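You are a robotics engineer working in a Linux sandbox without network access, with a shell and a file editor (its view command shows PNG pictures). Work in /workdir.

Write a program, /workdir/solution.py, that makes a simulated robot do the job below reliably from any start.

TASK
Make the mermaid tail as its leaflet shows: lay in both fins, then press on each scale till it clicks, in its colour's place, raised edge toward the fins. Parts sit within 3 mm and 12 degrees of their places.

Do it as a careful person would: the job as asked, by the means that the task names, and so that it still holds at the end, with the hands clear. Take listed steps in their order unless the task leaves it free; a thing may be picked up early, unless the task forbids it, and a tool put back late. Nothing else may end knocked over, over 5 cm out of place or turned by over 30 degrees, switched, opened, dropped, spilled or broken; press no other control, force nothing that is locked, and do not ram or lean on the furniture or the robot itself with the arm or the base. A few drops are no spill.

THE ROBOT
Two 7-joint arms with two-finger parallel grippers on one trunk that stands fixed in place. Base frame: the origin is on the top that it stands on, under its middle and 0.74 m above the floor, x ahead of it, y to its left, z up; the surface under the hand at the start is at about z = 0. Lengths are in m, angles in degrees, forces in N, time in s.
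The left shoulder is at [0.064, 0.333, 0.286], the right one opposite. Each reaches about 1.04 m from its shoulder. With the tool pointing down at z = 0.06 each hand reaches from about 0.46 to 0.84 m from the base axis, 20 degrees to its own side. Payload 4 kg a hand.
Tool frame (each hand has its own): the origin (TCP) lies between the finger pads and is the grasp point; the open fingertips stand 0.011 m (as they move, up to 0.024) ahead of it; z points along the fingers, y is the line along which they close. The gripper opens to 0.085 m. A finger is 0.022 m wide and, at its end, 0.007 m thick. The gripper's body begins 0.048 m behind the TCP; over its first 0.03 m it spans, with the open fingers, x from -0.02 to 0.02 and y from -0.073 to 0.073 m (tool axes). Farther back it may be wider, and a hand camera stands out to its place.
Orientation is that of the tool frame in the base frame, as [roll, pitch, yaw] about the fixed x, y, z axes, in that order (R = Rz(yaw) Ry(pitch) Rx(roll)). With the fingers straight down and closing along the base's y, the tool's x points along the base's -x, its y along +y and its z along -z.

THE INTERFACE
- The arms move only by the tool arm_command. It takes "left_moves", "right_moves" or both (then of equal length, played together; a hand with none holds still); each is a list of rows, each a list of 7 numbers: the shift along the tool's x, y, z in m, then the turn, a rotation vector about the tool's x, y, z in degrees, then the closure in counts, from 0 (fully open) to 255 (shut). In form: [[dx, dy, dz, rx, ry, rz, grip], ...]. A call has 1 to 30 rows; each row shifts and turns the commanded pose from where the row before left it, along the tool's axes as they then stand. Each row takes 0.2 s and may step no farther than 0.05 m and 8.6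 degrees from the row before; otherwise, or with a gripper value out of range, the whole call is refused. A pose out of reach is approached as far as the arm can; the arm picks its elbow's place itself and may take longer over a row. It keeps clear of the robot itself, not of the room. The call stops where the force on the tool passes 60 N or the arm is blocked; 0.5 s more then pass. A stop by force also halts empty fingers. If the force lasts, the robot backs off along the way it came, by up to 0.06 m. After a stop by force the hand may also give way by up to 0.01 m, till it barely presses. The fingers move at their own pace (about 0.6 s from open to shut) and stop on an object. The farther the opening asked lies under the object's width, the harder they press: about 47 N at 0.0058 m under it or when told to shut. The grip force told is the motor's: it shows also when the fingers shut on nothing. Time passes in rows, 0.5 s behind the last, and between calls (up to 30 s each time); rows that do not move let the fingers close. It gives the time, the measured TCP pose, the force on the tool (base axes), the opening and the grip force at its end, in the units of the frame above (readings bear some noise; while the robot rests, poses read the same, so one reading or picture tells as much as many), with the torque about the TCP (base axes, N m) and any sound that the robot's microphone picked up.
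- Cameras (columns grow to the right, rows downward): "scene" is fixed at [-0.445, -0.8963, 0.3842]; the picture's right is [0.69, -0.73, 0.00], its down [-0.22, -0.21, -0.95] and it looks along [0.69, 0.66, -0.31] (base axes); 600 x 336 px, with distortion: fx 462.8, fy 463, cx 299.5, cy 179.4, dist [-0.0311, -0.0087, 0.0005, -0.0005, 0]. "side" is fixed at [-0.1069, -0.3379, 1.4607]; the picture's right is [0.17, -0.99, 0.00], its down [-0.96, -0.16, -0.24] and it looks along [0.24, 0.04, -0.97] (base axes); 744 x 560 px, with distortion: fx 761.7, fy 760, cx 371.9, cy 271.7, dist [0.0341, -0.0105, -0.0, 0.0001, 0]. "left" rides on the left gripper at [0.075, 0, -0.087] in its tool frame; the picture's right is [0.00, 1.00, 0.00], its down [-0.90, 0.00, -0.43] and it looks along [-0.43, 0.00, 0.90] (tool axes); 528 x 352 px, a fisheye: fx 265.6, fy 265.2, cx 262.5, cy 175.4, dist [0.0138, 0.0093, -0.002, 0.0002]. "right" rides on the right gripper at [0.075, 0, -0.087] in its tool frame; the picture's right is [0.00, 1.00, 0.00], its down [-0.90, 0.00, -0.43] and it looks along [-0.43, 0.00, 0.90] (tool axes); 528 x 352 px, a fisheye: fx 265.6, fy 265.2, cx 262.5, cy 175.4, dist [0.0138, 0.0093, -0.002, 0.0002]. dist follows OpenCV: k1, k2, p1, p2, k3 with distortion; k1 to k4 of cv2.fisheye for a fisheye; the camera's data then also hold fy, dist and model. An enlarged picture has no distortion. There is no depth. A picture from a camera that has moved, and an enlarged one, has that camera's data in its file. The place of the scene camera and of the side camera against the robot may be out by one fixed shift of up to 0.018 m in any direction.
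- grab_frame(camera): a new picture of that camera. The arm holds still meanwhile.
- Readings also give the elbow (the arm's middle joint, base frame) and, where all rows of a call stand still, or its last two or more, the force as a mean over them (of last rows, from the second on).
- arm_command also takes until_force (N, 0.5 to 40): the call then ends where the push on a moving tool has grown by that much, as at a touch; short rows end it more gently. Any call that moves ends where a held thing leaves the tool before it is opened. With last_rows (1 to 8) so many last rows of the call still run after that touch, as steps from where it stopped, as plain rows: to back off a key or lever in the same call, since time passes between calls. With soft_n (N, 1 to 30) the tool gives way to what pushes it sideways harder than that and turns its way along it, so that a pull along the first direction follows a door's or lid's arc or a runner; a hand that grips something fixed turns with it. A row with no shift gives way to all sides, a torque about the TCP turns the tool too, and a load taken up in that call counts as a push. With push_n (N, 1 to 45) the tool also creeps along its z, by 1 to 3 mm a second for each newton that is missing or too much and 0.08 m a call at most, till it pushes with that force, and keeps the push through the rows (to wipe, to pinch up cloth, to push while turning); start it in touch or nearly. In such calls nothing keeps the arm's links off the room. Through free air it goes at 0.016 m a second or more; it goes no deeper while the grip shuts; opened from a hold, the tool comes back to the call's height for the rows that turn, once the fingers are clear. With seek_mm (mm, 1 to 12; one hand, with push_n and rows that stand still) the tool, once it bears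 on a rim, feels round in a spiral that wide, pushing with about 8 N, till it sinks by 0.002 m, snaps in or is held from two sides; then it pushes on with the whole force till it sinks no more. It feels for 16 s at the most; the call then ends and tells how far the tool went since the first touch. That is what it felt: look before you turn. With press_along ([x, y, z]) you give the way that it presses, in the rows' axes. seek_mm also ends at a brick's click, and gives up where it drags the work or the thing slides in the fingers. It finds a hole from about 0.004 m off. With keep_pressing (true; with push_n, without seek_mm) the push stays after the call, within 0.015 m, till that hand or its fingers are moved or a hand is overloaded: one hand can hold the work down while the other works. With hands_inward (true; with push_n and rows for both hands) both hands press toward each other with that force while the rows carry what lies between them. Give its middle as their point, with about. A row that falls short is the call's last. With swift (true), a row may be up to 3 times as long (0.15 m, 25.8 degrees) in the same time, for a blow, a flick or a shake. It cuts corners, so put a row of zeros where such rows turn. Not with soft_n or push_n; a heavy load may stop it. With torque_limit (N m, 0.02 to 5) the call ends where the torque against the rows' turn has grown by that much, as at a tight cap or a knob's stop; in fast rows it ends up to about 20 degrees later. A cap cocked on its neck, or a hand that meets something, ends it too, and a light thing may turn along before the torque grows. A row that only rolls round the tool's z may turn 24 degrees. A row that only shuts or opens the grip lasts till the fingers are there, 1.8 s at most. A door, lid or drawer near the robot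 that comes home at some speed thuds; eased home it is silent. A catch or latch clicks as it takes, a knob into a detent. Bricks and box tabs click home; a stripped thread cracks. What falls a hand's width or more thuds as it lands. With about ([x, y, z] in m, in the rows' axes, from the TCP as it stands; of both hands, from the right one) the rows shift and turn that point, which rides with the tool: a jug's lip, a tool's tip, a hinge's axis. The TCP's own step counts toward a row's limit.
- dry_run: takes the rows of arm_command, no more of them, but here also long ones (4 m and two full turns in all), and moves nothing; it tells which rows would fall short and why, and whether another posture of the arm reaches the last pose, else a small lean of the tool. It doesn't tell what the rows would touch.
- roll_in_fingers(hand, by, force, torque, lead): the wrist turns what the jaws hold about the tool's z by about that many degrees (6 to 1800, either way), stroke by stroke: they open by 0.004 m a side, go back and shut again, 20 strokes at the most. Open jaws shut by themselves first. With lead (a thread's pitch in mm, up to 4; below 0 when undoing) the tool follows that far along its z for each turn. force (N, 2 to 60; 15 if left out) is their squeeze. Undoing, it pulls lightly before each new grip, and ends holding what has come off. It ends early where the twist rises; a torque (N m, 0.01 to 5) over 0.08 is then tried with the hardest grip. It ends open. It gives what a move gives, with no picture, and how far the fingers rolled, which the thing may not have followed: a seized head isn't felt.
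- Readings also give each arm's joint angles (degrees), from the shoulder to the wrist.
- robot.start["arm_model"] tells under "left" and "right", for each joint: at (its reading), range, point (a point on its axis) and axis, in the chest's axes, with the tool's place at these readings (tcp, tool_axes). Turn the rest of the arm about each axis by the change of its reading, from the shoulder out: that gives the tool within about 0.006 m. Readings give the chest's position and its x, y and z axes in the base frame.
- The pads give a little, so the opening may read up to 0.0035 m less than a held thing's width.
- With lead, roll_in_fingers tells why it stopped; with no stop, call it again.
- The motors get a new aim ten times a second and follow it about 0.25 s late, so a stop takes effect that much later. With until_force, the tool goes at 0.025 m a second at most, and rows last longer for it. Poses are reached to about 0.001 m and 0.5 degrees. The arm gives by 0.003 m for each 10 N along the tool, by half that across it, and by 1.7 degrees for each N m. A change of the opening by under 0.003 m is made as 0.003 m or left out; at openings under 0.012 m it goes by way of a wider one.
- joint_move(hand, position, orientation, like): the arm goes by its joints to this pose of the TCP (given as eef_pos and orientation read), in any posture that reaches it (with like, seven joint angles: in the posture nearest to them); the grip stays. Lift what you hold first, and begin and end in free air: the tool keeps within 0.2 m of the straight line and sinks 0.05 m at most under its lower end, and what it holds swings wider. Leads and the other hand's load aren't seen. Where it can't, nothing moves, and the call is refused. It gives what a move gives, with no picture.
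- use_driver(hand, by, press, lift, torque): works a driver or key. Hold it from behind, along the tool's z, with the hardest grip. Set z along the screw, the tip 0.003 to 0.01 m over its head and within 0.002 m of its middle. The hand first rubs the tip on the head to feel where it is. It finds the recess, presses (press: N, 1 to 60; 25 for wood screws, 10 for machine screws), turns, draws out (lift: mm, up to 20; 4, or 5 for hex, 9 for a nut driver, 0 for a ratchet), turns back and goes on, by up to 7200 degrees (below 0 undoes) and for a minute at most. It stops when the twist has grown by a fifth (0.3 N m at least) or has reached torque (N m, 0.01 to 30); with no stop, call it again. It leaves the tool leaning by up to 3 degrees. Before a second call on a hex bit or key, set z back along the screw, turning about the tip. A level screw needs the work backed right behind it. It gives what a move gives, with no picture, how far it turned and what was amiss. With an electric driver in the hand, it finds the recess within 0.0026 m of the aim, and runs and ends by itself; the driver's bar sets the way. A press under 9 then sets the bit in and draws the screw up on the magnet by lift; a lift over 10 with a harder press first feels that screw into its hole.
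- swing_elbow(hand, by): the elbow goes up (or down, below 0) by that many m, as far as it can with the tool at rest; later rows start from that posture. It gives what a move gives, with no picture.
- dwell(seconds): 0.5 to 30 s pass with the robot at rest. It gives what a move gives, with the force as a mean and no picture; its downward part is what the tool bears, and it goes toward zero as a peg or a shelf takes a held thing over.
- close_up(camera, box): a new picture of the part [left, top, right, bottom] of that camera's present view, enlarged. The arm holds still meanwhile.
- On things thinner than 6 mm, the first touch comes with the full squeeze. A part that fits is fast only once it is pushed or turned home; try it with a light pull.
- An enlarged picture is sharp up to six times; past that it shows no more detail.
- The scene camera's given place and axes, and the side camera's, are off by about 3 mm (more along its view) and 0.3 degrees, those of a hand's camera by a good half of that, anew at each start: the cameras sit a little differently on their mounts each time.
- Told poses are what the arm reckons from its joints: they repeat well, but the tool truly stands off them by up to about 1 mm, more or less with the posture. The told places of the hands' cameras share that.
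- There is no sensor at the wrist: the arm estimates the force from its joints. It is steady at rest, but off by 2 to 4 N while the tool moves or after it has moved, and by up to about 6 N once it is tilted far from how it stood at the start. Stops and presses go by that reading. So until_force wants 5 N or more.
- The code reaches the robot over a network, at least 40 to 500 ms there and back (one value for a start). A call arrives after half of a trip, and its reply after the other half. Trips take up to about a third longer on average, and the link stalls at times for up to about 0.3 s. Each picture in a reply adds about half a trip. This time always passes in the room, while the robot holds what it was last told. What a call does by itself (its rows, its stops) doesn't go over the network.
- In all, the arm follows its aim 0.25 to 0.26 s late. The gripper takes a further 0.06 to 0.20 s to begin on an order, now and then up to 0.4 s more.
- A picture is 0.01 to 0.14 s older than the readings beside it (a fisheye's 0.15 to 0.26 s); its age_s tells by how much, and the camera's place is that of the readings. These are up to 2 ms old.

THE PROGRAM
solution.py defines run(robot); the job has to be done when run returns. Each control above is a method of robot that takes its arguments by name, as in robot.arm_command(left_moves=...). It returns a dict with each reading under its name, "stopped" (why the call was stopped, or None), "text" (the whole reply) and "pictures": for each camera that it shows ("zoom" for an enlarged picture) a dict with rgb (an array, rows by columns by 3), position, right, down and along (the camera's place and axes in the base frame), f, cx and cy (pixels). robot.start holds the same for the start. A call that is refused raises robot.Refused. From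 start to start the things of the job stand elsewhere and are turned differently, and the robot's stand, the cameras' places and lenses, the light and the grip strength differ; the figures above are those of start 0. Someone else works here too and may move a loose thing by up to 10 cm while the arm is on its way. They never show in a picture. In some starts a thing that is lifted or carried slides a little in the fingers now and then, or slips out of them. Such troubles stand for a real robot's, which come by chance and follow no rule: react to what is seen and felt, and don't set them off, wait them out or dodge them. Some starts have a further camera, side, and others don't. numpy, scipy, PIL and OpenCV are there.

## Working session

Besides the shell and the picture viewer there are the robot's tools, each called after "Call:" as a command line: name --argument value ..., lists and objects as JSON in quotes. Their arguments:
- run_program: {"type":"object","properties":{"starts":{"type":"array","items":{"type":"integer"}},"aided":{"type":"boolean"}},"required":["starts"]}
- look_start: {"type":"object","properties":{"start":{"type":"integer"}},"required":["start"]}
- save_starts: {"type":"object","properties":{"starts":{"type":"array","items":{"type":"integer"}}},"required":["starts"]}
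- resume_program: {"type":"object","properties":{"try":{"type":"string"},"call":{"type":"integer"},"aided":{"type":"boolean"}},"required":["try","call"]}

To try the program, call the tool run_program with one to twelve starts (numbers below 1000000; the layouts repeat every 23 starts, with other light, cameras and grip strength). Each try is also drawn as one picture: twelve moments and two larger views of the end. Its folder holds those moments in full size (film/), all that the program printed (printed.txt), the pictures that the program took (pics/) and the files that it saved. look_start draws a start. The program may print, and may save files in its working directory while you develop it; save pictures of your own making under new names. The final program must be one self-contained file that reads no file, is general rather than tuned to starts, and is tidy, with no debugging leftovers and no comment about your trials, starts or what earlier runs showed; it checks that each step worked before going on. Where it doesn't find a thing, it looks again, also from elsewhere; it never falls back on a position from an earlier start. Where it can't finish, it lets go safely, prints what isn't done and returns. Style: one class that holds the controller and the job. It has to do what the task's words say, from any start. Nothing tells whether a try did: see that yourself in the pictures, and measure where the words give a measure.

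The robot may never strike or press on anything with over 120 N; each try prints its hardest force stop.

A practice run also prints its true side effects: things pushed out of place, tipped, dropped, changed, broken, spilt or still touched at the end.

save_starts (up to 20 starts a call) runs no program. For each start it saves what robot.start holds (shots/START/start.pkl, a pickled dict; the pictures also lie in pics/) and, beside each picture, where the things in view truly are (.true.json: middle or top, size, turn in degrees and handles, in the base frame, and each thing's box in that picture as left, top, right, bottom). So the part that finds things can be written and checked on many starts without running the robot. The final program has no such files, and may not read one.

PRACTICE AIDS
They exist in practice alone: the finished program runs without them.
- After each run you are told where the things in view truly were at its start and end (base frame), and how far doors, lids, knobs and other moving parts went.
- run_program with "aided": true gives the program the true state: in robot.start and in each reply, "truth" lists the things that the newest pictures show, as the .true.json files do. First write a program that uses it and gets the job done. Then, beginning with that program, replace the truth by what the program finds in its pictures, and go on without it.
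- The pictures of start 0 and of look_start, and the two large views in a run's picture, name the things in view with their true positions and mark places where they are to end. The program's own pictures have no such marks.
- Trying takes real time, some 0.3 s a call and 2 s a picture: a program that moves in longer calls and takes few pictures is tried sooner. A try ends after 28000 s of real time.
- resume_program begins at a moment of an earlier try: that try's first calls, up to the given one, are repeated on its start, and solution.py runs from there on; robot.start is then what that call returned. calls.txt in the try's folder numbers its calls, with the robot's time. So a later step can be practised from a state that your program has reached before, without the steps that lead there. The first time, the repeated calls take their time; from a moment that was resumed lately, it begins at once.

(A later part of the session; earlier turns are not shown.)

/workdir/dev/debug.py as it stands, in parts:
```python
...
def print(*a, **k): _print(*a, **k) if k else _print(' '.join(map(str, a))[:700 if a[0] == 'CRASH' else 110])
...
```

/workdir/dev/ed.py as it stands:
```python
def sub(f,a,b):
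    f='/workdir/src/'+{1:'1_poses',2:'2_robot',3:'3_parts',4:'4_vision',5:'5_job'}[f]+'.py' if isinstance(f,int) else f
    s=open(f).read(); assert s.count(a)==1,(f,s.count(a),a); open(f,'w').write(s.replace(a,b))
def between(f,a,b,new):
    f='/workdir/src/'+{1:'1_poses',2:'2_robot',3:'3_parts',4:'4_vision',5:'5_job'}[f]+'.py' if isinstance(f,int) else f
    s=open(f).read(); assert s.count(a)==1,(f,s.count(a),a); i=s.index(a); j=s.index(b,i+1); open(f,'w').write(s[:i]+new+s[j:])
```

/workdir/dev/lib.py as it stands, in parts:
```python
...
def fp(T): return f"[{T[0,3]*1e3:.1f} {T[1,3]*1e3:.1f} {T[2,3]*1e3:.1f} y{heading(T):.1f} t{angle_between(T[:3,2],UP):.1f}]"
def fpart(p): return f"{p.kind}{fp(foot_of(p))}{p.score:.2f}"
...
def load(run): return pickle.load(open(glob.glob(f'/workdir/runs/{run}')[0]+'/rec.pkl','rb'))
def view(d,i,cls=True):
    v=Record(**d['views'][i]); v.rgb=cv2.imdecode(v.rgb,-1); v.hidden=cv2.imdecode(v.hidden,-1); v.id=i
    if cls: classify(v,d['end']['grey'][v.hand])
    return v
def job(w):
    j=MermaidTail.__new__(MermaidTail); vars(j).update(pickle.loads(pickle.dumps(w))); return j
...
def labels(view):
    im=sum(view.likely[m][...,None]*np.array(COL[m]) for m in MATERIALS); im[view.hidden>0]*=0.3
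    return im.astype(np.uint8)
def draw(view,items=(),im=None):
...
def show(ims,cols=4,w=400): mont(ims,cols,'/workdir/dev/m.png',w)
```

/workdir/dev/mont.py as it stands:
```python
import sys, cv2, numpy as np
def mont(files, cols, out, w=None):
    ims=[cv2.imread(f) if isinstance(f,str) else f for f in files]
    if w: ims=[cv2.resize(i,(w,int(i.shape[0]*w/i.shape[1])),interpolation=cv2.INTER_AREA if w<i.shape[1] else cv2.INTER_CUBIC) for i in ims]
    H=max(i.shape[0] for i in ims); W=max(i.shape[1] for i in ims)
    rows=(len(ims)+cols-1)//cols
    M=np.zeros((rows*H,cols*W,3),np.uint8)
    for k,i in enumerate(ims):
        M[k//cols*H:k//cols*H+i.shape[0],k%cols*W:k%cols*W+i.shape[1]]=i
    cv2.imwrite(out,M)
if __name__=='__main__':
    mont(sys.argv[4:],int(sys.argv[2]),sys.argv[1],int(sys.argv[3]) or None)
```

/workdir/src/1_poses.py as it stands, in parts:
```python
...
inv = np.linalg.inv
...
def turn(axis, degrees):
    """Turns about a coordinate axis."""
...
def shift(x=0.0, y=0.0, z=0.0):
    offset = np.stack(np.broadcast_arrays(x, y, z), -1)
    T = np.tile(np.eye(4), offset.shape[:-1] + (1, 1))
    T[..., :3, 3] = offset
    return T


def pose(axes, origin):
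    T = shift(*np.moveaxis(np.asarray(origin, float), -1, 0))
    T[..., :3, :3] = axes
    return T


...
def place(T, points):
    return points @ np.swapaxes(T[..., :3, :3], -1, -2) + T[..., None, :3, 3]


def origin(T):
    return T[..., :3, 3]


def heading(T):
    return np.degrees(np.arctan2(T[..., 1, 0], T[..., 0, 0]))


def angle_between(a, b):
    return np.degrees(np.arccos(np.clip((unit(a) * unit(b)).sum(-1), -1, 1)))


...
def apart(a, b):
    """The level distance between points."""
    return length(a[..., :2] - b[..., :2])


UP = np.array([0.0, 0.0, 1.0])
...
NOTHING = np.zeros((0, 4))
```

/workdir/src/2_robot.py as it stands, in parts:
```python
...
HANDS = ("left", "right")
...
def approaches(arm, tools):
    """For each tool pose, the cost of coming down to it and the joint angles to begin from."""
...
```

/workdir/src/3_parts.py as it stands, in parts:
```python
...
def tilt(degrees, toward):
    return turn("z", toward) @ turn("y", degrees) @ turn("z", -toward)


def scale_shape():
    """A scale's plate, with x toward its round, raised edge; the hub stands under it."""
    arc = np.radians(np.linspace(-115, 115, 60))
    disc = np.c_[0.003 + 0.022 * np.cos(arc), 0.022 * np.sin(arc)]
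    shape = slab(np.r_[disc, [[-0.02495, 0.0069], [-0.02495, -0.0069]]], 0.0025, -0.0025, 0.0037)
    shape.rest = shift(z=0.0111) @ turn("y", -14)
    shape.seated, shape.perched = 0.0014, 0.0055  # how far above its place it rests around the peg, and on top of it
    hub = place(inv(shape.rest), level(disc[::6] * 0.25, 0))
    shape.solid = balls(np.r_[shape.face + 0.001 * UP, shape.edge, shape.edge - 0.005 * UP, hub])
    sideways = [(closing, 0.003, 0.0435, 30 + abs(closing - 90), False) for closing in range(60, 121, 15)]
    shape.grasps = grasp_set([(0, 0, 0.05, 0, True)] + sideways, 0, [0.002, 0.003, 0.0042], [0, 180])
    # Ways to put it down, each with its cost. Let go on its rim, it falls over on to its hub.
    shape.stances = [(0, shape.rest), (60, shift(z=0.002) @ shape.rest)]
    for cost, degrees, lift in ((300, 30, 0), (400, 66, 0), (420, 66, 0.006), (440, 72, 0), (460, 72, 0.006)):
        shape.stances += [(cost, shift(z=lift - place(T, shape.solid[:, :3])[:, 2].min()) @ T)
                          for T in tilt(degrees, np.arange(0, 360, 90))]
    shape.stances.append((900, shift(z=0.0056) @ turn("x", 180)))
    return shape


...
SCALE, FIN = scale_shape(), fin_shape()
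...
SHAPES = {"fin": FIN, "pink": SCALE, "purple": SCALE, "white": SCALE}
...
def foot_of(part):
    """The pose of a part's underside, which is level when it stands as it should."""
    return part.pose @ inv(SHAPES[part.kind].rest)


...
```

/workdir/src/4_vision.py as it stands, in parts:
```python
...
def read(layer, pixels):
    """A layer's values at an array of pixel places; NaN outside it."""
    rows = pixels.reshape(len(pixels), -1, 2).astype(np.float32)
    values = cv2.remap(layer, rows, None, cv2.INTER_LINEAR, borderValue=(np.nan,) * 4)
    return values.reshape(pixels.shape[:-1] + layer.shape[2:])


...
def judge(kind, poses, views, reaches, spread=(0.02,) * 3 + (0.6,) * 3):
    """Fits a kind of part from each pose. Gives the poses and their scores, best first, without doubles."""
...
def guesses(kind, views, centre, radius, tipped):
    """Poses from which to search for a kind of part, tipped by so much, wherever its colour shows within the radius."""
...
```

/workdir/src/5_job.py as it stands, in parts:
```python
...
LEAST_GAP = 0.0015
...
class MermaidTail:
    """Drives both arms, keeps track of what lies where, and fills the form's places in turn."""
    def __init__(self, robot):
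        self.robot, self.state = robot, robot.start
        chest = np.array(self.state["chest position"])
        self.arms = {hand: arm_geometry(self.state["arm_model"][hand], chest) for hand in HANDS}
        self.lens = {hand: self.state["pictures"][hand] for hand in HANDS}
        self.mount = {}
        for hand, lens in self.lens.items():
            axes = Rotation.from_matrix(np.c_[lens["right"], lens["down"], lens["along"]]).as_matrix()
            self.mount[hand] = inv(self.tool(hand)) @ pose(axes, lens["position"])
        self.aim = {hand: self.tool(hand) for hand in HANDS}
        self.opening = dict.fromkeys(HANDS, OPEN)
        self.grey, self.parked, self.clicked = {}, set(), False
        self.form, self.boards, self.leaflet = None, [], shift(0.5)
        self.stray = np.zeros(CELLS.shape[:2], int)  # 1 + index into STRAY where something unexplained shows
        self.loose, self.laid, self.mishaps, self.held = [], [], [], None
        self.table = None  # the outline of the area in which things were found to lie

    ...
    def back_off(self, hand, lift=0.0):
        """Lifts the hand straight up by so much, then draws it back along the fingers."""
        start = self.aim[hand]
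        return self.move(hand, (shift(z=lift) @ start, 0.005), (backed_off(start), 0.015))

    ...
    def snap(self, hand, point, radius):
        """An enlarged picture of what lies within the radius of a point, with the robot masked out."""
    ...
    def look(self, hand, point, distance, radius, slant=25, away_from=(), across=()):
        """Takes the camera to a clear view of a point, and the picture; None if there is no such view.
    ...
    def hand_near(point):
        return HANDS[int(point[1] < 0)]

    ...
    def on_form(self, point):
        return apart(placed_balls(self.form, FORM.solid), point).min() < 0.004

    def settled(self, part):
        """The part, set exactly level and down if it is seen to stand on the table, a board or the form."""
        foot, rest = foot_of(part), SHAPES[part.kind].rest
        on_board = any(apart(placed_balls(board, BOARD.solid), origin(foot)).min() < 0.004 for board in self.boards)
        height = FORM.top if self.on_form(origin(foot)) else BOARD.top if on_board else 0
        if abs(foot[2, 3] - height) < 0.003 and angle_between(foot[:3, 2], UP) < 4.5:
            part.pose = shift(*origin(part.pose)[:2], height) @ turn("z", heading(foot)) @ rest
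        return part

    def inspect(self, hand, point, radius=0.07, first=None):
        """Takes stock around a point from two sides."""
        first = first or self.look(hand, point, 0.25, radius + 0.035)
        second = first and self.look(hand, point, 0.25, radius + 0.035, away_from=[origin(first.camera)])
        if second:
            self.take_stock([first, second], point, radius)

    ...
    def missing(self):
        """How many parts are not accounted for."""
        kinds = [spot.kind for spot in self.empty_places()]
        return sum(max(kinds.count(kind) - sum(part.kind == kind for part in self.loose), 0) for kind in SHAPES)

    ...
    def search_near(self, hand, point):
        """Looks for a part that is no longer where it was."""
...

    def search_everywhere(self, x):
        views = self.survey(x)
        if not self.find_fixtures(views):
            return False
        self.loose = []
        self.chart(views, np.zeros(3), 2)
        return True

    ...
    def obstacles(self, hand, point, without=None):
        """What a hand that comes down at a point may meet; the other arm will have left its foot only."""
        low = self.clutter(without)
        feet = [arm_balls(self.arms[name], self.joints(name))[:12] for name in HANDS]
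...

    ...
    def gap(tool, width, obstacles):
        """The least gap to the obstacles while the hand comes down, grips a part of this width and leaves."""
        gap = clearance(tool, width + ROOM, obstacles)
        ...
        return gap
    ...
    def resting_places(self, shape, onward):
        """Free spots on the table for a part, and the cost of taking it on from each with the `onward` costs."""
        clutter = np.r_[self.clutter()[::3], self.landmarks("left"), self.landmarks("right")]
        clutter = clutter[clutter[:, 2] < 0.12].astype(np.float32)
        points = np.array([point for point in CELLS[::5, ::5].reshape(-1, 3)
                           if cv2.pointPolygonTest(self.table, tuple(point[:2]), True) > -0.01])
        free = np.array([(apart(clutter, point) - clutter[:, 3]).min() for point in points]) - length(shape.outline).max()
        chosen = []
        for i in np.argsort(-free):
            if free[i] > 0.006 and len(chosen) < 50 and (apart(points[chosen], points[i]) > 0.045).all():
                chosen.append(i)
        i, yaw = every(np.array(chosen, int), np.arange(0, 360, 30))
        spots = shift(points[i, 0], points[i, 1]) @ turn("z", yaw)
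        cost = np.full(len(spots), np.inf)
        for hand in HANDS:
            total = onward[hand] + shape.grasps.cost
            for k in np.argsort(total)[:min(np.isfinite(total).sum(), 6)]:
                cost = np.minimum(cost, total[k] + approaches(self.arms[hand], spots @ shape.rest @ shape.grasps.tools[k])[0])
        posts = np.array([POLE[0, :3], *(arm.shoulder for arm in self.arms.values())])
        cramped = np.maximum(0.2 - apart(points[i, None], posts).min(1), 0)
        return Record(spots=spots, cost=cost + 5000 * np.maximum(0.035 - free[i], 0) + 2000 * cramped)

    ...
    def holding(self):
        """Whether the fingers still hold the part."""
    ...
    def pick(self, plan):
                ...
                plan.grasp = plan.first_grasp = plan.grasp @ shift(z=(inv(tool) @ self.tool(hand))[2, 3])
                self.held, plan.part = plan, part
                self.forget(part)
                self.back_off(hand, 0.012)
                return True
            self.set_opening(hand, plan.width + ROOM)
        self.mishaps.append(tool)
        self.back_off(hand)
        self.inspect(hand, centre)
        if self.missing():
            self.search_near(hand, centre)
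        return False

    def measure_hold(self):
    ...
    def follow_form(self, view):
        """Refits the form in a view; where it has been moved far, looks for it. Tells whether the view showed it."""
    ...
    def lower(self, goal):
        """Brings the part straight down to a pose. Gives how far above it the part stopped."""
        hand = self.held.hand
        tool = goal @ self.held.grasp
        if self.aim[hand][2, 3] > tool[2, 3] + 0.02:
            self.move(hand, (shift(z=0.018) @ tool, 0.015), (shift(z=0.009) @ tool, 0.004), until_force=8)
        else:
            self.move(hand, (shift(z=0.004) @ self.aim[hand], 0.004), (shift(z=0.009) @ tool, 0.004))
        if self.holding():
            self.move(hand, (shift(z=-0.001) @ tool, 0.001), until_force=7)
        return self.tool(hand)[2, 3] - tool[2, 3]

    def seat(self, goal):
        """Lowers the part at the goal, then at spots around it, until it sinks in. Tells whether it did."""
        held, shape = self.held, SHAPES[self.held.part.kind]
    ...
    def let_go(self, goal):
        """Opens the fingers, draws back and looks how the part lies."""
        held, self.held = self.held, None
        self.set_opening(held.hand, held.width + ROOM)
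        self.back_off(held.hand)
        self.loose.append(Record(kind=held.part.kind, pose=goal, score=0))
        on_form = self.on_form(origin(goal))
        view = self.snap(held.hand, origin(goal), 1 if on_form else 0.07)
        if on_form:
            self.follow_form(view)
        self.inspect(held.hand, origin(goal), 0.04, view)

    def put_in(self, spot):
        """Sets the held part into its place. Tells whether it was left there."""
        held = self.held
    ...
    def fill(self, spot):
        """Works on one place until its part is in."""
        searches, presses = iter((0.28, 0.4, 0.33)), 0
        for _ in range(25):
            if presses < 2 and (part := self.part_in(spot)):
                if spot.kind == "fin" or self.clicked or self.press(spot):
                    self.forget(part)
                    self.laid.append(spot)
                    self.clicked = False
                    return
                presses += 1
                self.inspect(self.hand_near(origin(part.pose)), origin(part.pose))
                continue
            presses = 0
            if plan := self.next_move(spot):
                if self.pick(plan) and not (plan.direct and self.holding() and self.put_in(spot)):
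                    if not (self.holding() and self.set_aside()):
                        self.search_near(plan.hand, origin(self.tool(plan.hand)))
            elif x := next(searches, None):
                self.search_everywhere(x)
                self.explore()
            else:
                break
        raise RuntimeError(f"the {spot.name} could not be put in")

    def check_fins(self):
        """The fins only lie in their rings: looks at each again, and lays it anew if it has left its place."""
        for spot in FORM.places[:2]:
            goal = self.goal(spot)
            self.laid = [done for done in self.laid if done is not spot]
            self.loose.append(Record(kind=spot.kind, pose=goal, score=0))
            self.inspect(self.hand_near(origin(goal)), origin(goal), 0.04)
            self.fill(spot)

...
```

```bash
cd /workdir && for s in 9 12; do echo == $s; awk '/TRIAL/{f=1} f' runs/022_start$s/log.txt | grep -E "TRIAL flip|FAILED|release|stock|SEARCH" | grep -v "hold\|TRAVEL" | cut -c1-150 | awk '/release/{r=1;print;next} /stock/{if(r)print; r=0; next} {print}' | head -60; done
cat > dev/b1.py <<'EOF'
exec(open('/workdir/dev/lib.py').read())
d=load(sys.argv[1])
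for k in map(int,sys.argv[2:]):
    j=job(d['worlds'][k][2])
    for part in [p for p in j.loose if p.kind!='fin' and p.pose[2,2]<0]:
        print(k,fpart(part),fp(part.pose))
        g=SCALE.grasps; tools=part.pose@g.tools
        for hand in HANDS:
            cost,_=approaches(j.arms[hand],tools)
            obs=j.obstacles(hand,origin(part.pose),part)
            out=[]
            for i in np.flatnonzero(np.isfinite(cost)&(angle_between(g.tools[:,:3,2],UP)>50)):
                st=[(p,round(float(angle_between((s@g.tools[i])[:3,2],-UP))),round(1e3*float(j.gap(s@g.tools[i],g.width[i],NOTHING)),1)) for p,s in SCALE.stances if p<900 and angle_between((s@g.tools[i])[:3,2],-UP)<62]
                out.append(f"c{heading(g.tools[i]@turn('z',90)):.0f} cost {cost[i]+g.cost[i]:.0f} gap {j.gap(tools[i],g.width[i],obs)*1e3:.1f} {st}")
            print(hand,len(out)); print('\n'.join(out[:8]))
EOF
python3 dev/b1.py 022_start0 1
```

```text
== 9
  248  release at [400.0 -100.0 24.5 y-60.0 t108.0]
  256  stock 17 [51, 52] [ 400.  -100.    24.5] 0.3s missing 1
  294  release at [300.0 -500.0 23.8 y30.0 t114.0]
  301  stock 19 [55, 56] [ 300.  -500.    23.8] 0.3s purple[305.8 -495.6 15.0 y29.3 t165.5]1.00 missing 1
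  302  TRIAL flip right cost 1397 closing -0 lean 8 0.5s
  346  release at [300.0 -500.0 5.6 y90.0 t180.0]
  353  stock 21 [60, 61] [ 300.  -500.     5.6] 0.3s purple[301.4 -502.7 15.1 y90.3 t166.6]1.00 missing 1
  354  TRIAL flip right cost 1398 closing 180 lean 0 0.5s
  384  release at [300.0 -500.0 5.6 y180.0 t180.0]
  392  stock 23 [65, 66] [ 300.  -500.     5.6] 0.3s purple[302.4 -499.9 15.0 y178.8 t166.2]1.00 missing 1
  392  TRIAL flip right cost 1417 closing -0 lean 8 0.5s
  420  release at [300.0 -500.0 5.6 y-150.0 t180.0]
  429  stock 25 [70, 71] [ 300.  -500.     5.6] 0.3s purple[302.3 -498.5 15.7 y-150.0 t166.8]0.99 missing 1
  429  TRIAL flip right cost 1383 closing -0 lean 0 0.7s
  457  release at [300.0 -500.0 5.6 y-150.0 t180.0]
  467  stock 27 [75, 76] [ 300.  -500.     5.6] 0.3s purple[302.8 -499.0 15.6 y-149.0 t166.4]1.00 missing 1
  509  release at [460.0 -40.0 23.8 y150.0 t114.0]
  518  stock 29 [79, 80] [460.  -40.   23.8] 0.4s pink[454.7 -36.8 15.7 y150.0 t165.7]0.99 missing 1
  521  TRIAL flip right cost 1364 closing -0 lean 0 2.7s
  559  release at [460.0 -40.0 5.6 y0.0 t180.0]
  567  stock 31 [84, 85] [460.  -40.    5.6] 0.4s pink[458.0 -41.5 15.6 y-0.8 t166.5]0.99 missing 1
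  570  TRIAL flip right cost 1381 closing -0 lean 0 2.4s
  604  release at [460.0 -40.0 5.6 y180.0 t180.0]
  611  stock 33 [89, 90] [460.  -40.    5.6] 0.4s pink[462.2 -40.7 15.7 y-179.1 t166.6]1.00 missing 1
  614  TRIAL flip right cost 1375 closing -0 lean 0 2.3s
  638  release at [460.0 -40.0 5.6 y180.0 t180.0]
  647  stock 35 [94, 95] [460.  -40.    5.6] 0.4s pink[461.9 -40.5 15.4 y-179.2 t166.6]1.00 missing 1
  650  TRIAL flip right cost 1383 closing -0 lean 0 2.2s
  682  release at [460.0 -40.0 5.6 y0.0 t180.0]
  691  stock 37 [99, 100] [460.  -40.    5.6] 0.4s pink[457.7 -41.2 15.1 y-0.4 t166.4]0.99 missing 1
  735  release at [460.0 280.0 23.8 y-150.0 t114.0]
  746  stock 39 [103, 104] [460.  280.   23.8] 0.2s white[449.0 273.7 15.1 y-149.3 t165.1]0.99 missing 1
  749  TRIAL flip right cost 1383 closing -0 lean 0 2.9s
  780  release at [300.0 -500.0 5.6 y-150.0 t180.0]
  791  stock 41 [108, 109] [ 300.  -500.     5.6] 0.3s purple[303.3 -499.6 15.3 y-148.7 t166.3]1.00 missing 1
  793  TRIAL flip right cost 1391 closing -0 lean 0 2.4s
  820  release at [300.0 -500.0 5.6 y-150.0 t180.0]
  831  stock 43 [113, 114] [ 300.  -500.     5.6] 0.3s purple[302.9 -499.2 15.7 y-148.8 t166.4]1.00 missing 1
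  834  TRIAL flip right cost 1382 closing -0 lean 0 3.0s
  862  release at [300.0 -500.0 5.6 y-150.0 t180.0]
  872  stock 45 [118, 119] [ 300.  -500.     5.6] 0.3s purple[302.7 -499.2 16.0 y-148.8 t166.3]0.99 missing 1
  874  TRIAL flip right cost 1375 closing -0 lean 0 2.6s
  902  release at [300.0 -500.0 5.6 y-150.0 t180.0]
  913  stock 47 [123, 124] [ 300.  -500.     5.6] 0.3s purple[303.0 -498.9 15.5 y-148.9 t166.1]1.00 missing 1
  967  release at [480.0 220.0 23.8 y180.0 t114.0]
  977  stock 49 [127, 128] [480.  220.   23.8] 0.3s purple[473.7 220.2 14.8 y176.9 t165.4]1.00 missing 1
  981  TRIAL flip right cost 1381 closing -0 lean 0 3.7s
 1015  release at [300.0 -500.0 5.6 y-150.0 t180.0]
 1025  stock 51 [132, 133] [ 300.  -500.     5.6] 0.2s purple[303.4 -499.9 15.8 y-148.8 t166.4]1.00 missing 1
 1028  TRIAL flip right cost 1382 closing -0 lean 0 3.4s
 1056  release at [300.0 -500.0 5.6 y-150.0 t180.0]
 1066  stock 53 [137, 138] [ 300.  -500.     5.6] 0.2s purple[302.9 -498.9 15.4 y-149.0 t166.3]1.00 missing 1
 1070  TRIAL flip right cost 1388 closing -0 lean 0 3.8s
 1098  release at [300.0 -500.0 5.6 y-150.0 t180.0]
 1108  stock 55 [142, 143] [ 300.  -500.     5.6] 0.3s purple[302.3 -498.4 15.8 y-148.8 t166.6]0.99 missing 1
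 1112  TRIAL flip right cost 1382 closing -0 lean 0 4.1s
 1140  release at [300.0 -500.0 5.6 y-150.0 t180.0]
 1150  stock 57 [147, 148] [ 300.  -500.     5.6] 0.2s purple[302.7 -498.6 15.6 y-149.1 t166.4]1.00 missing 1
 1192  release at [140.0 200.0 23.8 y-60.0 t114.0]
 1203  stock 59 [151, 152] [140.  200.   23.8] 0.3s pink[148.0 187.7 14.7 y-58.5 t166.0]0.98 missing 1
== 12
  246  release at [440.0 -620.0 23.8 y-150.0 t114.0]
  254  stock 18 [52, 53] [ 440.  -620.    23.8] 0.2s white[434.1 -624.9 14.8 y-151.2 t164.5]1.00 missing 0
  254  TRIAL flip right cost 1408 closing -0 lean 8 0.6s
  283  release at [440.0 -620.0 5.6 y-90.0 t180.0]
  292  stock 20 [57, 58] [ 440.  -620.     5.6] 0.3s white[439.1 -616.9 14.6 y-91.7 t164.5]0.99 missing 0
  292  TRIAL flip right cost 1418 closing -180 lean 8 0.7s
  335  release at [440.0 -620.0 5.6 y180.0 t180.0]
  341  stock 22 [62, 63] [ 440.  -620.     5.6] 0.2s white[443.2 -618.9 14.1 y179.0 t165.4]1.00 missing 0
  342  TRIAL flip right cost 1416 closing -0 lean 8 0.5s
  373  release at [440.0 -620.0 5.6 y-90.0 t180.0]
  380  stock 24 [67, 68] [ 440.  -620.     5.6] 0.2s white[440.9 -616.8 14.6 y-89.4 t165.1]0.99 missing 0
  381  TRIAL flip right cost 1418 closing -0 lean 8 0.6s
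  411  release at [440.0 -620.0 5.6 y120.0 t180.0]
  418  stock 26 [72, 73] [ 440.  -620.     5.6] 0.3s white[441.9 -621.8 14.2 y119.5 t166.2]1.00 missing 0
  454  release at [240.0 -700.0 23.8 y-150.0 t114.0]
  461  stock 28 [76, 77] [ 240.  -700.    23.8] 0.3s purple[233.3 -702.7 15.4 y-151.1 t165.1]1.00 missing 0
  463  TRIAL flip right cost 1380 closing -0 lean 0 1.0s
  493  release at [240.0 -700.0 5.6 y180.0 t180.0]
  503  stock 30 [81, 82] [ 240.  -700.     5.6] 0.3s purple[243.0 -699.8 15.6 y-179.0 t165.9]1.00 missing 0
  504  TRIAL flip right cost 1151 closing -90 lean 56 1.1s
  548  release at [240.0 -700.0 24.5 y-150.0 t72.0]
  555  stock 32 [86, 87] [ 240.  -700.    24.5] 0.2s missing 1
  556  TRIAL flip right cost 1108 closing -180 lean 56 0.6s
  601  release at [440.0 -620.0 27.7 y-60.0 t72.0]
  608  stock 34 [91, 92] [ 440.  -620.    27.7] 0.3s white[402.8 -636.6 0.0 y-62.5 t0.0]1.00 missing 1
  650  release at [280.0 -680.0 23.8 y30.0 t114.0]
  658  stock 36 [95, 96] [ 280.  -680.    23.8] 0.3s pink[287.3 -676.0 15.6 y28.7 t165.8]1.00 missing 1
  659  TRIAL flip right cost 1353 closing 180 lean 0 0.7s
  689  release at [280.0 -680.0 5.6 y60.0 t180.0]
  698  stock 38 [100, 101] [ 280.  -680.     5.6] 0.4s pink[279.3 -682.7 16.2 y59.0 t166.2]1.00 missing 1
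  699  TRIAL flip right cost 1356 closing -0 lean 0 0.7s
  726  release at [280.0 -680.0 5.6 y90.0 t180.0]
  734  stock 40 [105, 106] [ 280.  -680.     5.6] 0.4s pink[280.0 -682.7 15.4 y90.9 t166.1]0.99 missing 1
  734  TRIAL flip right cost 1379 closing -0 lean 0 0.6s
  758  release at [280.0 -680.0 5.6 y90.0 t180.0]
  766  stock 42 [110, 111] [ 280.  -680.     5.6] 0.4s pink[279.9 -682.6 15.6 y91.1 t166.1]1.00 missing 0
  766  TRIAL flip right cost 1373 closing -0 lean 0 0.6s
  790  release at [280.0 -680.0 5.6 y90.0 t180.0]
  797  stock 44 [115, 116] [ 280.  -680.     5.6] 0.3s pink[280.1 -682.4 15.4 y91.3 t166.2]1.00 missing 0
  848  release at [480.0 40.0 23.8 y150.0 t114.0]
  857  stock 46 [119, 120] [480.   40.   23.8] 0.2s white[477.1 44.5 14.8 y148.4 t164.8]1.00 missing 0
  858  TRIAL flip right cost 1092 closing -0 lean 56 1.6s
  900  release at [280.0 -680.0 27.7 y120.0 t72.0]
  908  stock 48 [124, 125] [ 280.  -680.    27.7] 0.4s pink[263.5 -694.7 4.7 y161.4 t38.6]0.99 missing 0
  909  TRIAL flip left cost 1114 closing -180 lean 56 1.2s
  928  pick FAILED 0.0604
  929  TRIAL flip None 0.6s
  940  pick FAILED 0.0532
  940  SEARCH NEAR [201.4 -85.4 110.2]
 1005  release at [480.0 -520.0 24.5 y-90.0 t108.0]
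 1013  stock 53 [137, 138] [ 480.  -520.    24.5] 0.4s missing 1
 1013  TRIAL flip None 0.5s
1 purple[482.5 -361.4 15.4 y120.2 t166.8]1.00 [480.7 -359.6 4.6 y121.0 t176.3]
left 30
c-60 cost 228 gap 1.8 [(440, 59, -19.6), (460, 59, -13.6)]
c-60 cost 183 gap 0.5 [(440, 59, -19.4), (460, 59, -13.4)]
c-60 cost 183 gap -0.5 [(440, 59, -19.1), (460, 59, -13.1)]
c120 cost 228 gap -27.0 [(440, 59, 0.4), (460, 59, 6.4)]
c120 cost 183 gap -28.0 [(440, 59, 0.6), (460, 59, 6.6)]
c120 cost 183 gap -29.2 [(440, 59, 0.9), (460, 59, 6.9)]
c-75 cost 212 gap 1.5 [(400, 60, -21.3), (420, 60, -15.3), (440, 54, -5.9), (460, 54, 0.1)]
c-75 cost 167 gap 0.2 [(400, 60, -21.0), (420, 60, -15.0), (440, 54, -5.7), (460, 54, 0.3)]
right 33
c-60 cost 222 gap -8.9 [(440, 59, -5.3), (460, 59, 0.7)]
c-60 cost 177 gap -10.2 [(440, 59, -5.1), (460, 59, 0.9)]
c-60 cost 177 gap -11.9 [(440, 59, -4.8), (460, 59, 1.2)]
c-60 cost 228 gap 1.8 [(440, 59, -19.6), (460, 59, -13.6)]
c-60 cost 183 gap 0.5 [(440, 59, -19.4), (460, 59, -13.4)]
c-60 cost 183 gap -0.5 [(440, 59, -19.1), (460, 59, -13.1)]
c120 cost 228 gap -27.0 [(440, 59, 0.4), (460, 59, 6.4)]
c120 cost 183 gap -28.0 [(440, 59, 0.6), (460, 59, 6.6)]
```

```bash
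cd /workdir && cat > dev/b2.py <<'EOF'
exec(open('/workdir/dev/lib.py').read())
ims=[]
for r,k in [('022_start0',16),('022_start0',33),('022_start6',31),('022_start9',17),('022_start12',32),('022_start12',53)]:
    d=load(r); s=d['stock'][k]
    for i in s['ids']:
        v=view(d,i); im=draw(v); im[v.hidden>0]//=2; ims.append(im)
show(ims,4,400)
EOF
python3 dev/b2.py
```

```text
(no output)
```

View /workdir/dev/m.png

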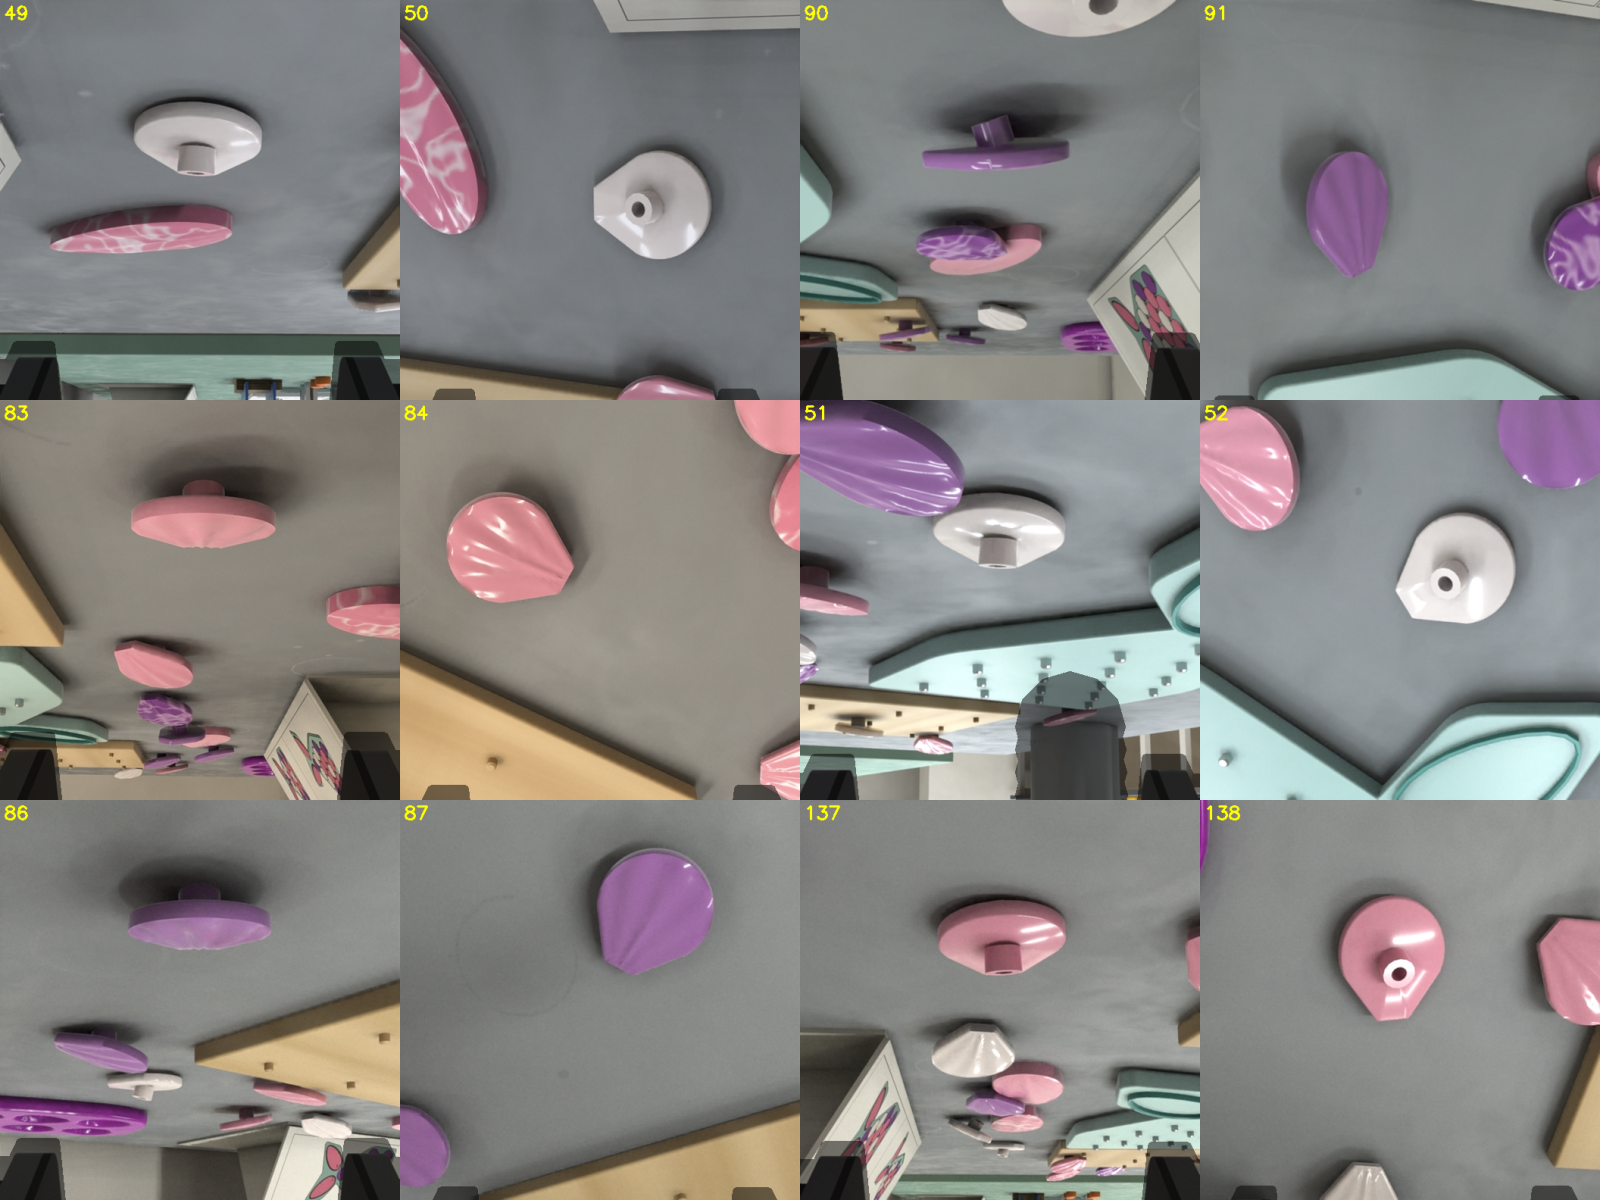

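```bash
cd /workdir && cat > dev/b3.py <<'EOF'
exec(open('/workdir/dev/lib.py').read())
g=SCALE.grasps; inverted=shift(z=0.0048)@turn('x',180)
gap=MermaidTail.gap
for i,T in enumerate(g.tools):
    lean=angle_between(T[:3,2],UP)
    if 30<lean<60 and gap(inverted@T,g.width[i],NOTHING)>LEAST_GAP:
        out=[]
        for deg in (60,66,72,76,80):
            for lift in (0,0.006,0.012):
                best=-99
                for S in tilt(deg,np.arange(0,360,15)):
                    s=shift(z=lift-place(S,SCALE.solid[:,:3])[:,2].min())@S
                    if angle_between((s@T)[:3,2],-UP)<62: best=max(best,gap(s@T,g.width[i],NOTHING)*1e3)
                if best>1.5: out.append(f'{deg}+{lift*1e3:.0f}:{best:.0f}')
        if out: print(f"c{heading(T@turn('z',90)):.0f} lean {lean:.0f} cost {g.cost[i]:.0f} gap {gap(inverted@T,g.width[i],NOTHING)*1e3:.1f}",*out)
EOF
python3 dev/b3.py
```

```text
c-0 lean 46 cost 125 gap 3.4 76+0:8 76+6:14 76+12:20 80+0:8 80+6:14 80+12:20
c-0 lean 46 cost 69 gap 2.0 76+0:8 76+6:14 76+12:20 80+0:9 80+6:15 80+12:21
c-0 lean 46 cost 125 gap 3.4 80+6:2 80+12:8
c-0 lean 46 cost 69 gap 2.0 80+6:2 80+12:8
c-0 lean 56 cost 129 gap 3.3 72+6:7 72+12:13 76+0:9 76+6:15 76+12:21 80+0:10 80+6:16 80+12:22
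c-0 lean 56 cost 84 gap 1.9 72+6:7 72+12:13 76+0:9 76+6:15 76+12:21 80+0:10 80+6:16 80+12:22
c-180 lean 46 cost 125 gap 3.4 76+0:8 76+6:14 76+12:20 80+0:8 80+6:14 80+12:20
c-180 lean 46 cost 69 gap 2.0 76+0:8 76+6:14 76+12:20 80+0:9 80+6:15 80+12:21
c-180 lean 46 cost 125 gap 3.4 80+6:2 80+12:8
c-180 lean 46 cost 69 gap 2.0 80+6:2 80+12:8
c-180 lean 56 cost 129 gap 3.3 72+6:7 72+12:13 76+0:9 76+6:15 76+12:21 80+0:10 80+6:16 80+12:22
c-180 lean 56 cost 84 gap 1.9 72+6:7 72+12:13 76+0:9 76+6:15 76+12:21 80+0:10 80+6:16 80+12:22
c-60 lean 46 cost 185 gap 3.4 76+0:8 76+6:14 76+12:20 80+0:8 80+6:14 80+12:20
c-60 lean 46 cost 129 gap 2.0 76+0:8 76+6:14 76+12:20 80+0:9 80+6:15 80+12:21
c-60 lean 46 cost 185 gap 3.4 76+12:4 80+0:2 80+6:8 80+12:14
c-60 lean 46 cost 129 gap 2.0 76+12:4 80+0:2 80+6:8 80+12:14
c-60 lean 56 cost 189 gap 3.3 66+12:3 72+0:6 72+6:12 72+12:18 76+0:14 76+6:20 76+12:26 80+0:15 80+6:21 80+12:27
c-60 lean 56 cost 144 gap 1.9 66+12:3 72+0:7 72+6:13 72+12:19 76+0:14 76+6:20 76+12:26 80+0:15 80+6:21 80+12:27
c120 lean 46 cost 185 gap 3.4 76+0:13 76+6:19 76+12:25 80+0:14 80+6:20 80+12:26
c120 lean 46 cost 129 gap 2.0 76+0:13 76+6:19 76+12:25 80+0:14 80+6:20 80+12:26
c120 lean 46 cost 185 gap 3.4 80+6:3 80+12:9
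c120 lean 46 cost 129 gap 2.0 80+6:3 80+12:9
c120 lean 56 cost 189 gap 3.3 72+6:7 72+12:13 76+0:9 76+6:15 76+12:21 80+0:10 80+6:16 80+12:22
c120 lean 56 cost 144 gap 1.9 72+0:2 72+6:8 72+12:14 76+0:9 76+6:15 76+12:21 80+0:10 80+6:16 80+12:22
c-75 lean 46 cost 170 gap 3.4 76+0:8 76+6:14 76+12:20 80+0:8 80+6:14 80+12:20
c-75 lean 46 cost 114 gap 2.0 76+0:8 76+6:14 76+12:20 80+0:9 80+6:15 80+12:21
c-75 lean 46 cost 170 gap 3.4 76+12:5 80+0:3 80+6:9 80+12:15
c-75 lean 46 cost 114 gap 2.0 76+12:5 80+0:4 80+6:10 80+12:16
c-75 lean 56 cost 174 gap 3.3 66+12:4 72+0:8 72+6:14 72+12:20 76+0:16 76+6:22 76+12:28 80+0:17 80+6:23 80+12:29
c-75 lean 56 cost 129 gap 1.9 66+12:4 72+0:8 72+6:14 72+12:20 76+0:16 76+6:22 76+12:28 80+0:17 80+6:23 80+12:29
c105 lean 46 cost 170 gap 3.4 76+0:14 76+6:20 76+12:26 80+0:15 80+6:21 80+12:27
c105 lean 46 cost 114 gap 2.0 76+0:14 76+6:20 76+12:26 80+0:15 80+6:21 80+12:27
c105 lean 46 cost 170 gap 3.4 80+6:3 80+12:9
c105 lean 46 cost 114 gap 2.0 80+6:3 80+12:9
c105 lean 56 cost 174 gap 3.3 72+6:7 72+12:13 76+0:9 76+6:15 76+12:21 80+0:10 80+6:16 80+12:22
c105 lean 56 cost 129 gap 1.9 72+0:2 72+6:8 72+12:14 76+0:9 76+6:15 76+12:21 80+0:10 80+6:16 80+12:22
c-90 lean 46 cost 155 gap 3.4 76+0:8 76+6:14 76+12:20 80+0:8 80+6:14 80+12:20
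c-90 lean 46 cost 99 gap 2.0 76+0:8 76+6:14 76+12:20 80+0:9 80+6:15 80+12:21
c-90 lean 46 cost 155 gap 3.4 76+12:4 80+0:3 80+6:9 80+12:15
c-90 lean 46 cost 99 gap 2.0 76+12:5 80+0:3 80+6:9 80+12:15
c-90 lean 56 cost 159 gap 3.3 66+12:3 72+0:7 72+6:13 72+12:19 76+0:15 76+6:21 76+12:27 80+0:16 80+6:22 80+12:28
c-90 lean 56 cost 114 gap 1.9 66+12:4 72+0:7 72+6:13 72+12:19 76+0:15 76+6:21 76+12:27 80+0:16 80+6:22 80+12:28
c90 lean 46 cost 155 gap 3.4 76+0:13 76+6:19 76+12:25 80+0:14 80+6:20 80+12:26
c90 lean 46 cost 99 gap 2.0 76+0:14 76+6:20 76+12:26 80+0:15 80+6:21 80+12:27
c90 lean 46 cost 155 gap 3.4 80+6:3 80+12:9
c90 lean 46 cost 99 gap 2.0 80+6:3 80+12:9
c90 lean 56 cost 159 gap 3.3 72+6:7 72+12:13 76+0:9 76+6:15 76+12:21 80+0:10 80+6:16 80+12:22
c90 lean 56 cost 114 gap 1.9 72+0:2 72+6:8 72+12:14 76+0:9 76+6:15 76+12:21 80+0:10 80+6:16 80+12:22
c-105 lean 46 cost 170 gap 3.4 76+0:8 76+6:14 76+12:20 80+0:8 80+6:14 80+12:20
c-105 lean 46 cost 114 gap 2.0 76+0:8 76+6:14 76+12:20 80+0:9 80+6:15 80+12:21
c-105 lean 46 cost 170 gap 3.4 76+12:5 80+0:3 80+6:9 80+12:15
c-105 lean 46 cost 114 gap 2.0 76+12:5 80+0:3 80+6:9 80+12:15
c-105 lean 56 cost 174 gap 3.3 66+12:4 72+0:8 72+6:14 72+12:20 76+0:15 76+6:21 76+12:27 80+0:17 80+6:23 80+12:29
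c-105 lean 56 cost 129 gap 1.9 66+12:4 72+0:8 72+6:14 72+12:20 76+0:16 76+6:22 76+12:28 80+0:17 80+6:23 80+12:29
c75 lean 46 cost 170 gap 3.4 76+0:14 76+6:20 76+12:26 80+0:15 80+6:21 80+12:27
c75 lean 46 cost 114 gap 2.0 76+0:14 76+6:20 76+12:26 80+0:15 80+6:21 80+12:27
c75 lean 46 cost 170 gap 3.4 80+6:3 80+12:9
c75 lean 46 cost 114 gap 2.0 80+6:3 80+12:9
c75 lean 56 cost 174 gap 3.3 72+6:7 72+12:13 76+0:9 76+6:15 76+12:21 80+0:10 80+6:16 80+12:22
c75 lean 56 cost 129 gap 1.9 72+0:2 72+6:8 72+12:14 76+0:9 76+6:15 76+12:21 80+0:10 80+6:16 80+12:22
c-120 lean 46 cost 185 gap 3.4 76+0:8 76+6:14 76+12:20 80+0:8 80+6:14 80+12:20
c-120 lean 46 cost 129 gap 2.0 76+0:8 76+6:14 76+12:20 80+0:9 80+6:15 80+12:21
c-120 lean 46 cost 185 gap 3.4 76+12:3 80+0:2 80+6:8 80+12:14
c-120 lean 46 cost 129 gap 2.0 76+12:4 80+0:2 80+6:8 80+12:14
c-120 lean 56 cost 189 gap 3.3 66+12:2 72+0:6 72+6:12 72+12:18 76+0:14 76+6:20 76+12:26 80+0:15 80+6:21 80+12:27
c-120 lean 56 cost 144 gap 1.9 66+12:3 72+0:6 72+6:12 72+12:18 76+0:14 76+6:20 76+12:26 80+0:15 80+6:21 80+12:27
c60 lean 46 cost 185 gap 3.4 76+0:12 76+6:18 76+12:24 80+0:13 80+6:19 80+12:25
c60 lean 46 cost 129 gap 2.0 76+0:13 76+6:19 76+12:25 80+0:13 80+6:19 80+12:25
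c60 lean 46 cost 185 gap 3.4 80+6:3 80+12:9
c60 lean 46 cost 129 gap 2.0 80+6:3 80+12:9
c60 lean 56 cost 189 gap 3.3 72+6:7 72+12:13 76+0:9 76+6:15 76+12:21 80+0:10 80+6:16 80+12:22
c60 lean 56 cost 144 gap 1.9 72+0:2 72+6:8 72+12:14 76+0:9 76+6:15 76+12:21 80+0:10 80+6:16 80+12:22
```

```bash
cd /workdir/dev && python3 - <<'EOF'
from ed import *
sub(3,'((300, 30, 0), (400, 66, 0), (420, 66, 0.006), (440, 72, 0), (460, 72, 0.006))','((300, 30, 0), (400, 72, 0), (420, 76, 0), (440, 72, 0.006), (460, 76, 0.006))')
sub(3,'shape.stances.append((900, shift(z=0.0056) @ turn("x", 180)))','shape.stances.append((900, shape.overturned))')
sub(3,'    shape.rest = shift(z=0.0111) @ turn("y", -14)\n','    shape.rest, shape.overturned = shift(z=0.0111) @ turn("y", -14), shift(z=0.005) @ turn("x", 180)\n')
sub(5,'''        foot, rest = foot_of(part), SHAPES[part.kind].rest
''','''        rest, wobble = (SHAPES[part.kind].rest, 4.5) if part.pose[2, 2] > 0 else (SCALE.overturned, 7)
        foot = part.pose @ inv(rest)
''')
sub(5,'angle_between(foot[:3, 2], UP) < 4.5:','angle_between(foot[:3, 2], UP) < wobble:')
sub(5,'''        """Takes stock around a point from two sides."""
        first = first or self.look(hand, point, 0.25, radius + 0.035)
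''','''        """Takes stock around a point from two sides; a view at hand serves as the first if it is steep enough."""
        if first is None or angle_between(origin(first.camera) - point, UP) > 55:
            first = self.look(hand, point, 0.25, radius + 0.035)
''')
sub(5,'''        on_form = self.on_form(origin(goal))
        view = self.snap(held.hand, origin(goal), 1 if on_form else 0.07)
        if on_form:
            self.follow_form(view)
        self.inspect(held.hand, origin(goal), 0.04, view)
''','''        on_form = self.on_form(origin(goal))
        view = self.snap(held.hand, origin(goal), 1 if on_form else 0.1)
        if on_form:
            self.follow_form(view)
        self.inspect(held.hand, origin(goal), 0.04 if on_form else 0.065, view)
        if self.missing():
            self.search_near(held.hand, origin(goal))
''')
sub(5,'''        return Record(spots=spots, cost=cost + 5000 * np.maximum(0.035 - free[i], 0) + 2000 * cramped)''',
'''        tried = sum(apart(points[i], point) < 0.05 for point in self.rested)
        return Record(spots=spots, cost=cost + 5000 * np.maximum(0.035 - free[i], 0) + 2000 * cramped + 60 * tried)''')
sub(5,'''                if self.holding():
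                    self.let_go(goal)
                    return True
                self.back_off(held.hand)
''','''                if self.holding():
                    self.rested.append(origin(goal))
                    self.let_go(goal)
                    return True
                self.back_off(held.hand)
''')
sub(5,'''        self.loose, self.laid, self.mishaps, self.held = [], [], [], None
''','''        self.loose, self.laid, self.held = [], [], None
        self.mishaps, self.rested = [], []  # tool poses of failed picks, and points where parts were set aside
''')
EOF
cd /workdir; grep -n "missing()" src/5_job.py
```

```text
325:                while least > 0.5 or self.missing():
514:            if self.missing():
535:        if self.missing():
626:        if self.missing():
```

```bash
cd /workdir/dev && python3 - <<'EOF'
from ed import *
sub(5,'''        self.inspect(held.hand, origin(goal), 0.04 if on_form else 0.065, view)
        if self.missing():
            self.search_near(held.hand, origin(goal))
''','''        self.check_on(held.hand, origin(goal), 0.04 if on_form else 0.065, view)
''')
sub(5,'''        self.inspect(hand, centre)
        if self.missing():
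            self.search_near(hand, centre)
        return False
''','''        self.check_on(hand, centre)
        return False
''')
sub(5,'''                self.inspect(self.hand_near(origin(part.pose)), origin(part.pose))''','''                self.check_on(self.hand_near(origin(part.pose)), origin(part.pose))''')
sub(5,'''            self.inspect(self.hand_near(origin(goal)), origin(goal), 0.04)''','''            self.check_on(self.hand_near(origin(goal)), origin(goal), 0.04)''')
sub(5,'''    def search_everywhere(self, x):''','''    def check_on(self, hand, point, radius=0.07, first=None):
        """Inspects the parts around a point, and searches farther if one has gone from there."""
        missing = self.missing()
        self.inspect(hand, point, radius, first)
        if self.missing() > missing:
            self.search_near(hand, point)

    def search_everywhere(self, x):''')
EOF
cd /workdir; cat > dev/b4.py <<'EOF'
exec(open('/workdir/dev/lib.py').read())
d=load('020_start7'); s=d['stock'][37]; vs=[view(d,i) for i in s['ids']]
print(s['centre'],s['radius'])
ims=[]
for v in vs: ims+= [draw(v),labels(v)]
for tipped in (38,75):
    P=guesses('white',vs,s['centre'],s['radius'],tipped); print(tipped,len(P), np.unique(np.round(origin(P)*1e3),axis=0) if len(P) else '')
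    if len(P):
        P,S=judge('white',P,vs,[0.009,0.007,0.005]); P,S=judge('white',P[:30],vs,[0.005,0.004,0.003,0.002]); print([ (fp(p),round(x,2)) for p,x in zip(P[:4],S)])
        for v in vs: ims.append(draw(v,[(SCALE,p,f'{x:.2f}') for p,x in zip(P[:1],S)]))
show(ims,4,450)
EOF
python3 dev/b4.py
```

```text
[0.4  0.24 0.02] 0.07
38 0 
75 150 [[407. 223.  31.]
 [407. 237.  31.]
 [413. 247.  31.]]
[('[412.4 233.5 27.5 y-77.9 t73.3]', np.float64(0.48)), ('[413.7 233.2 23.9 y-147.2 t73.3]', np.float64(0.45)), ('[411.9 232.6 27.6 y79.8 t73.5]', np.float64(0.44)), ('[412.3 232.6 26.8 y88.2 t73.5]', np.float64(0.43))]
```

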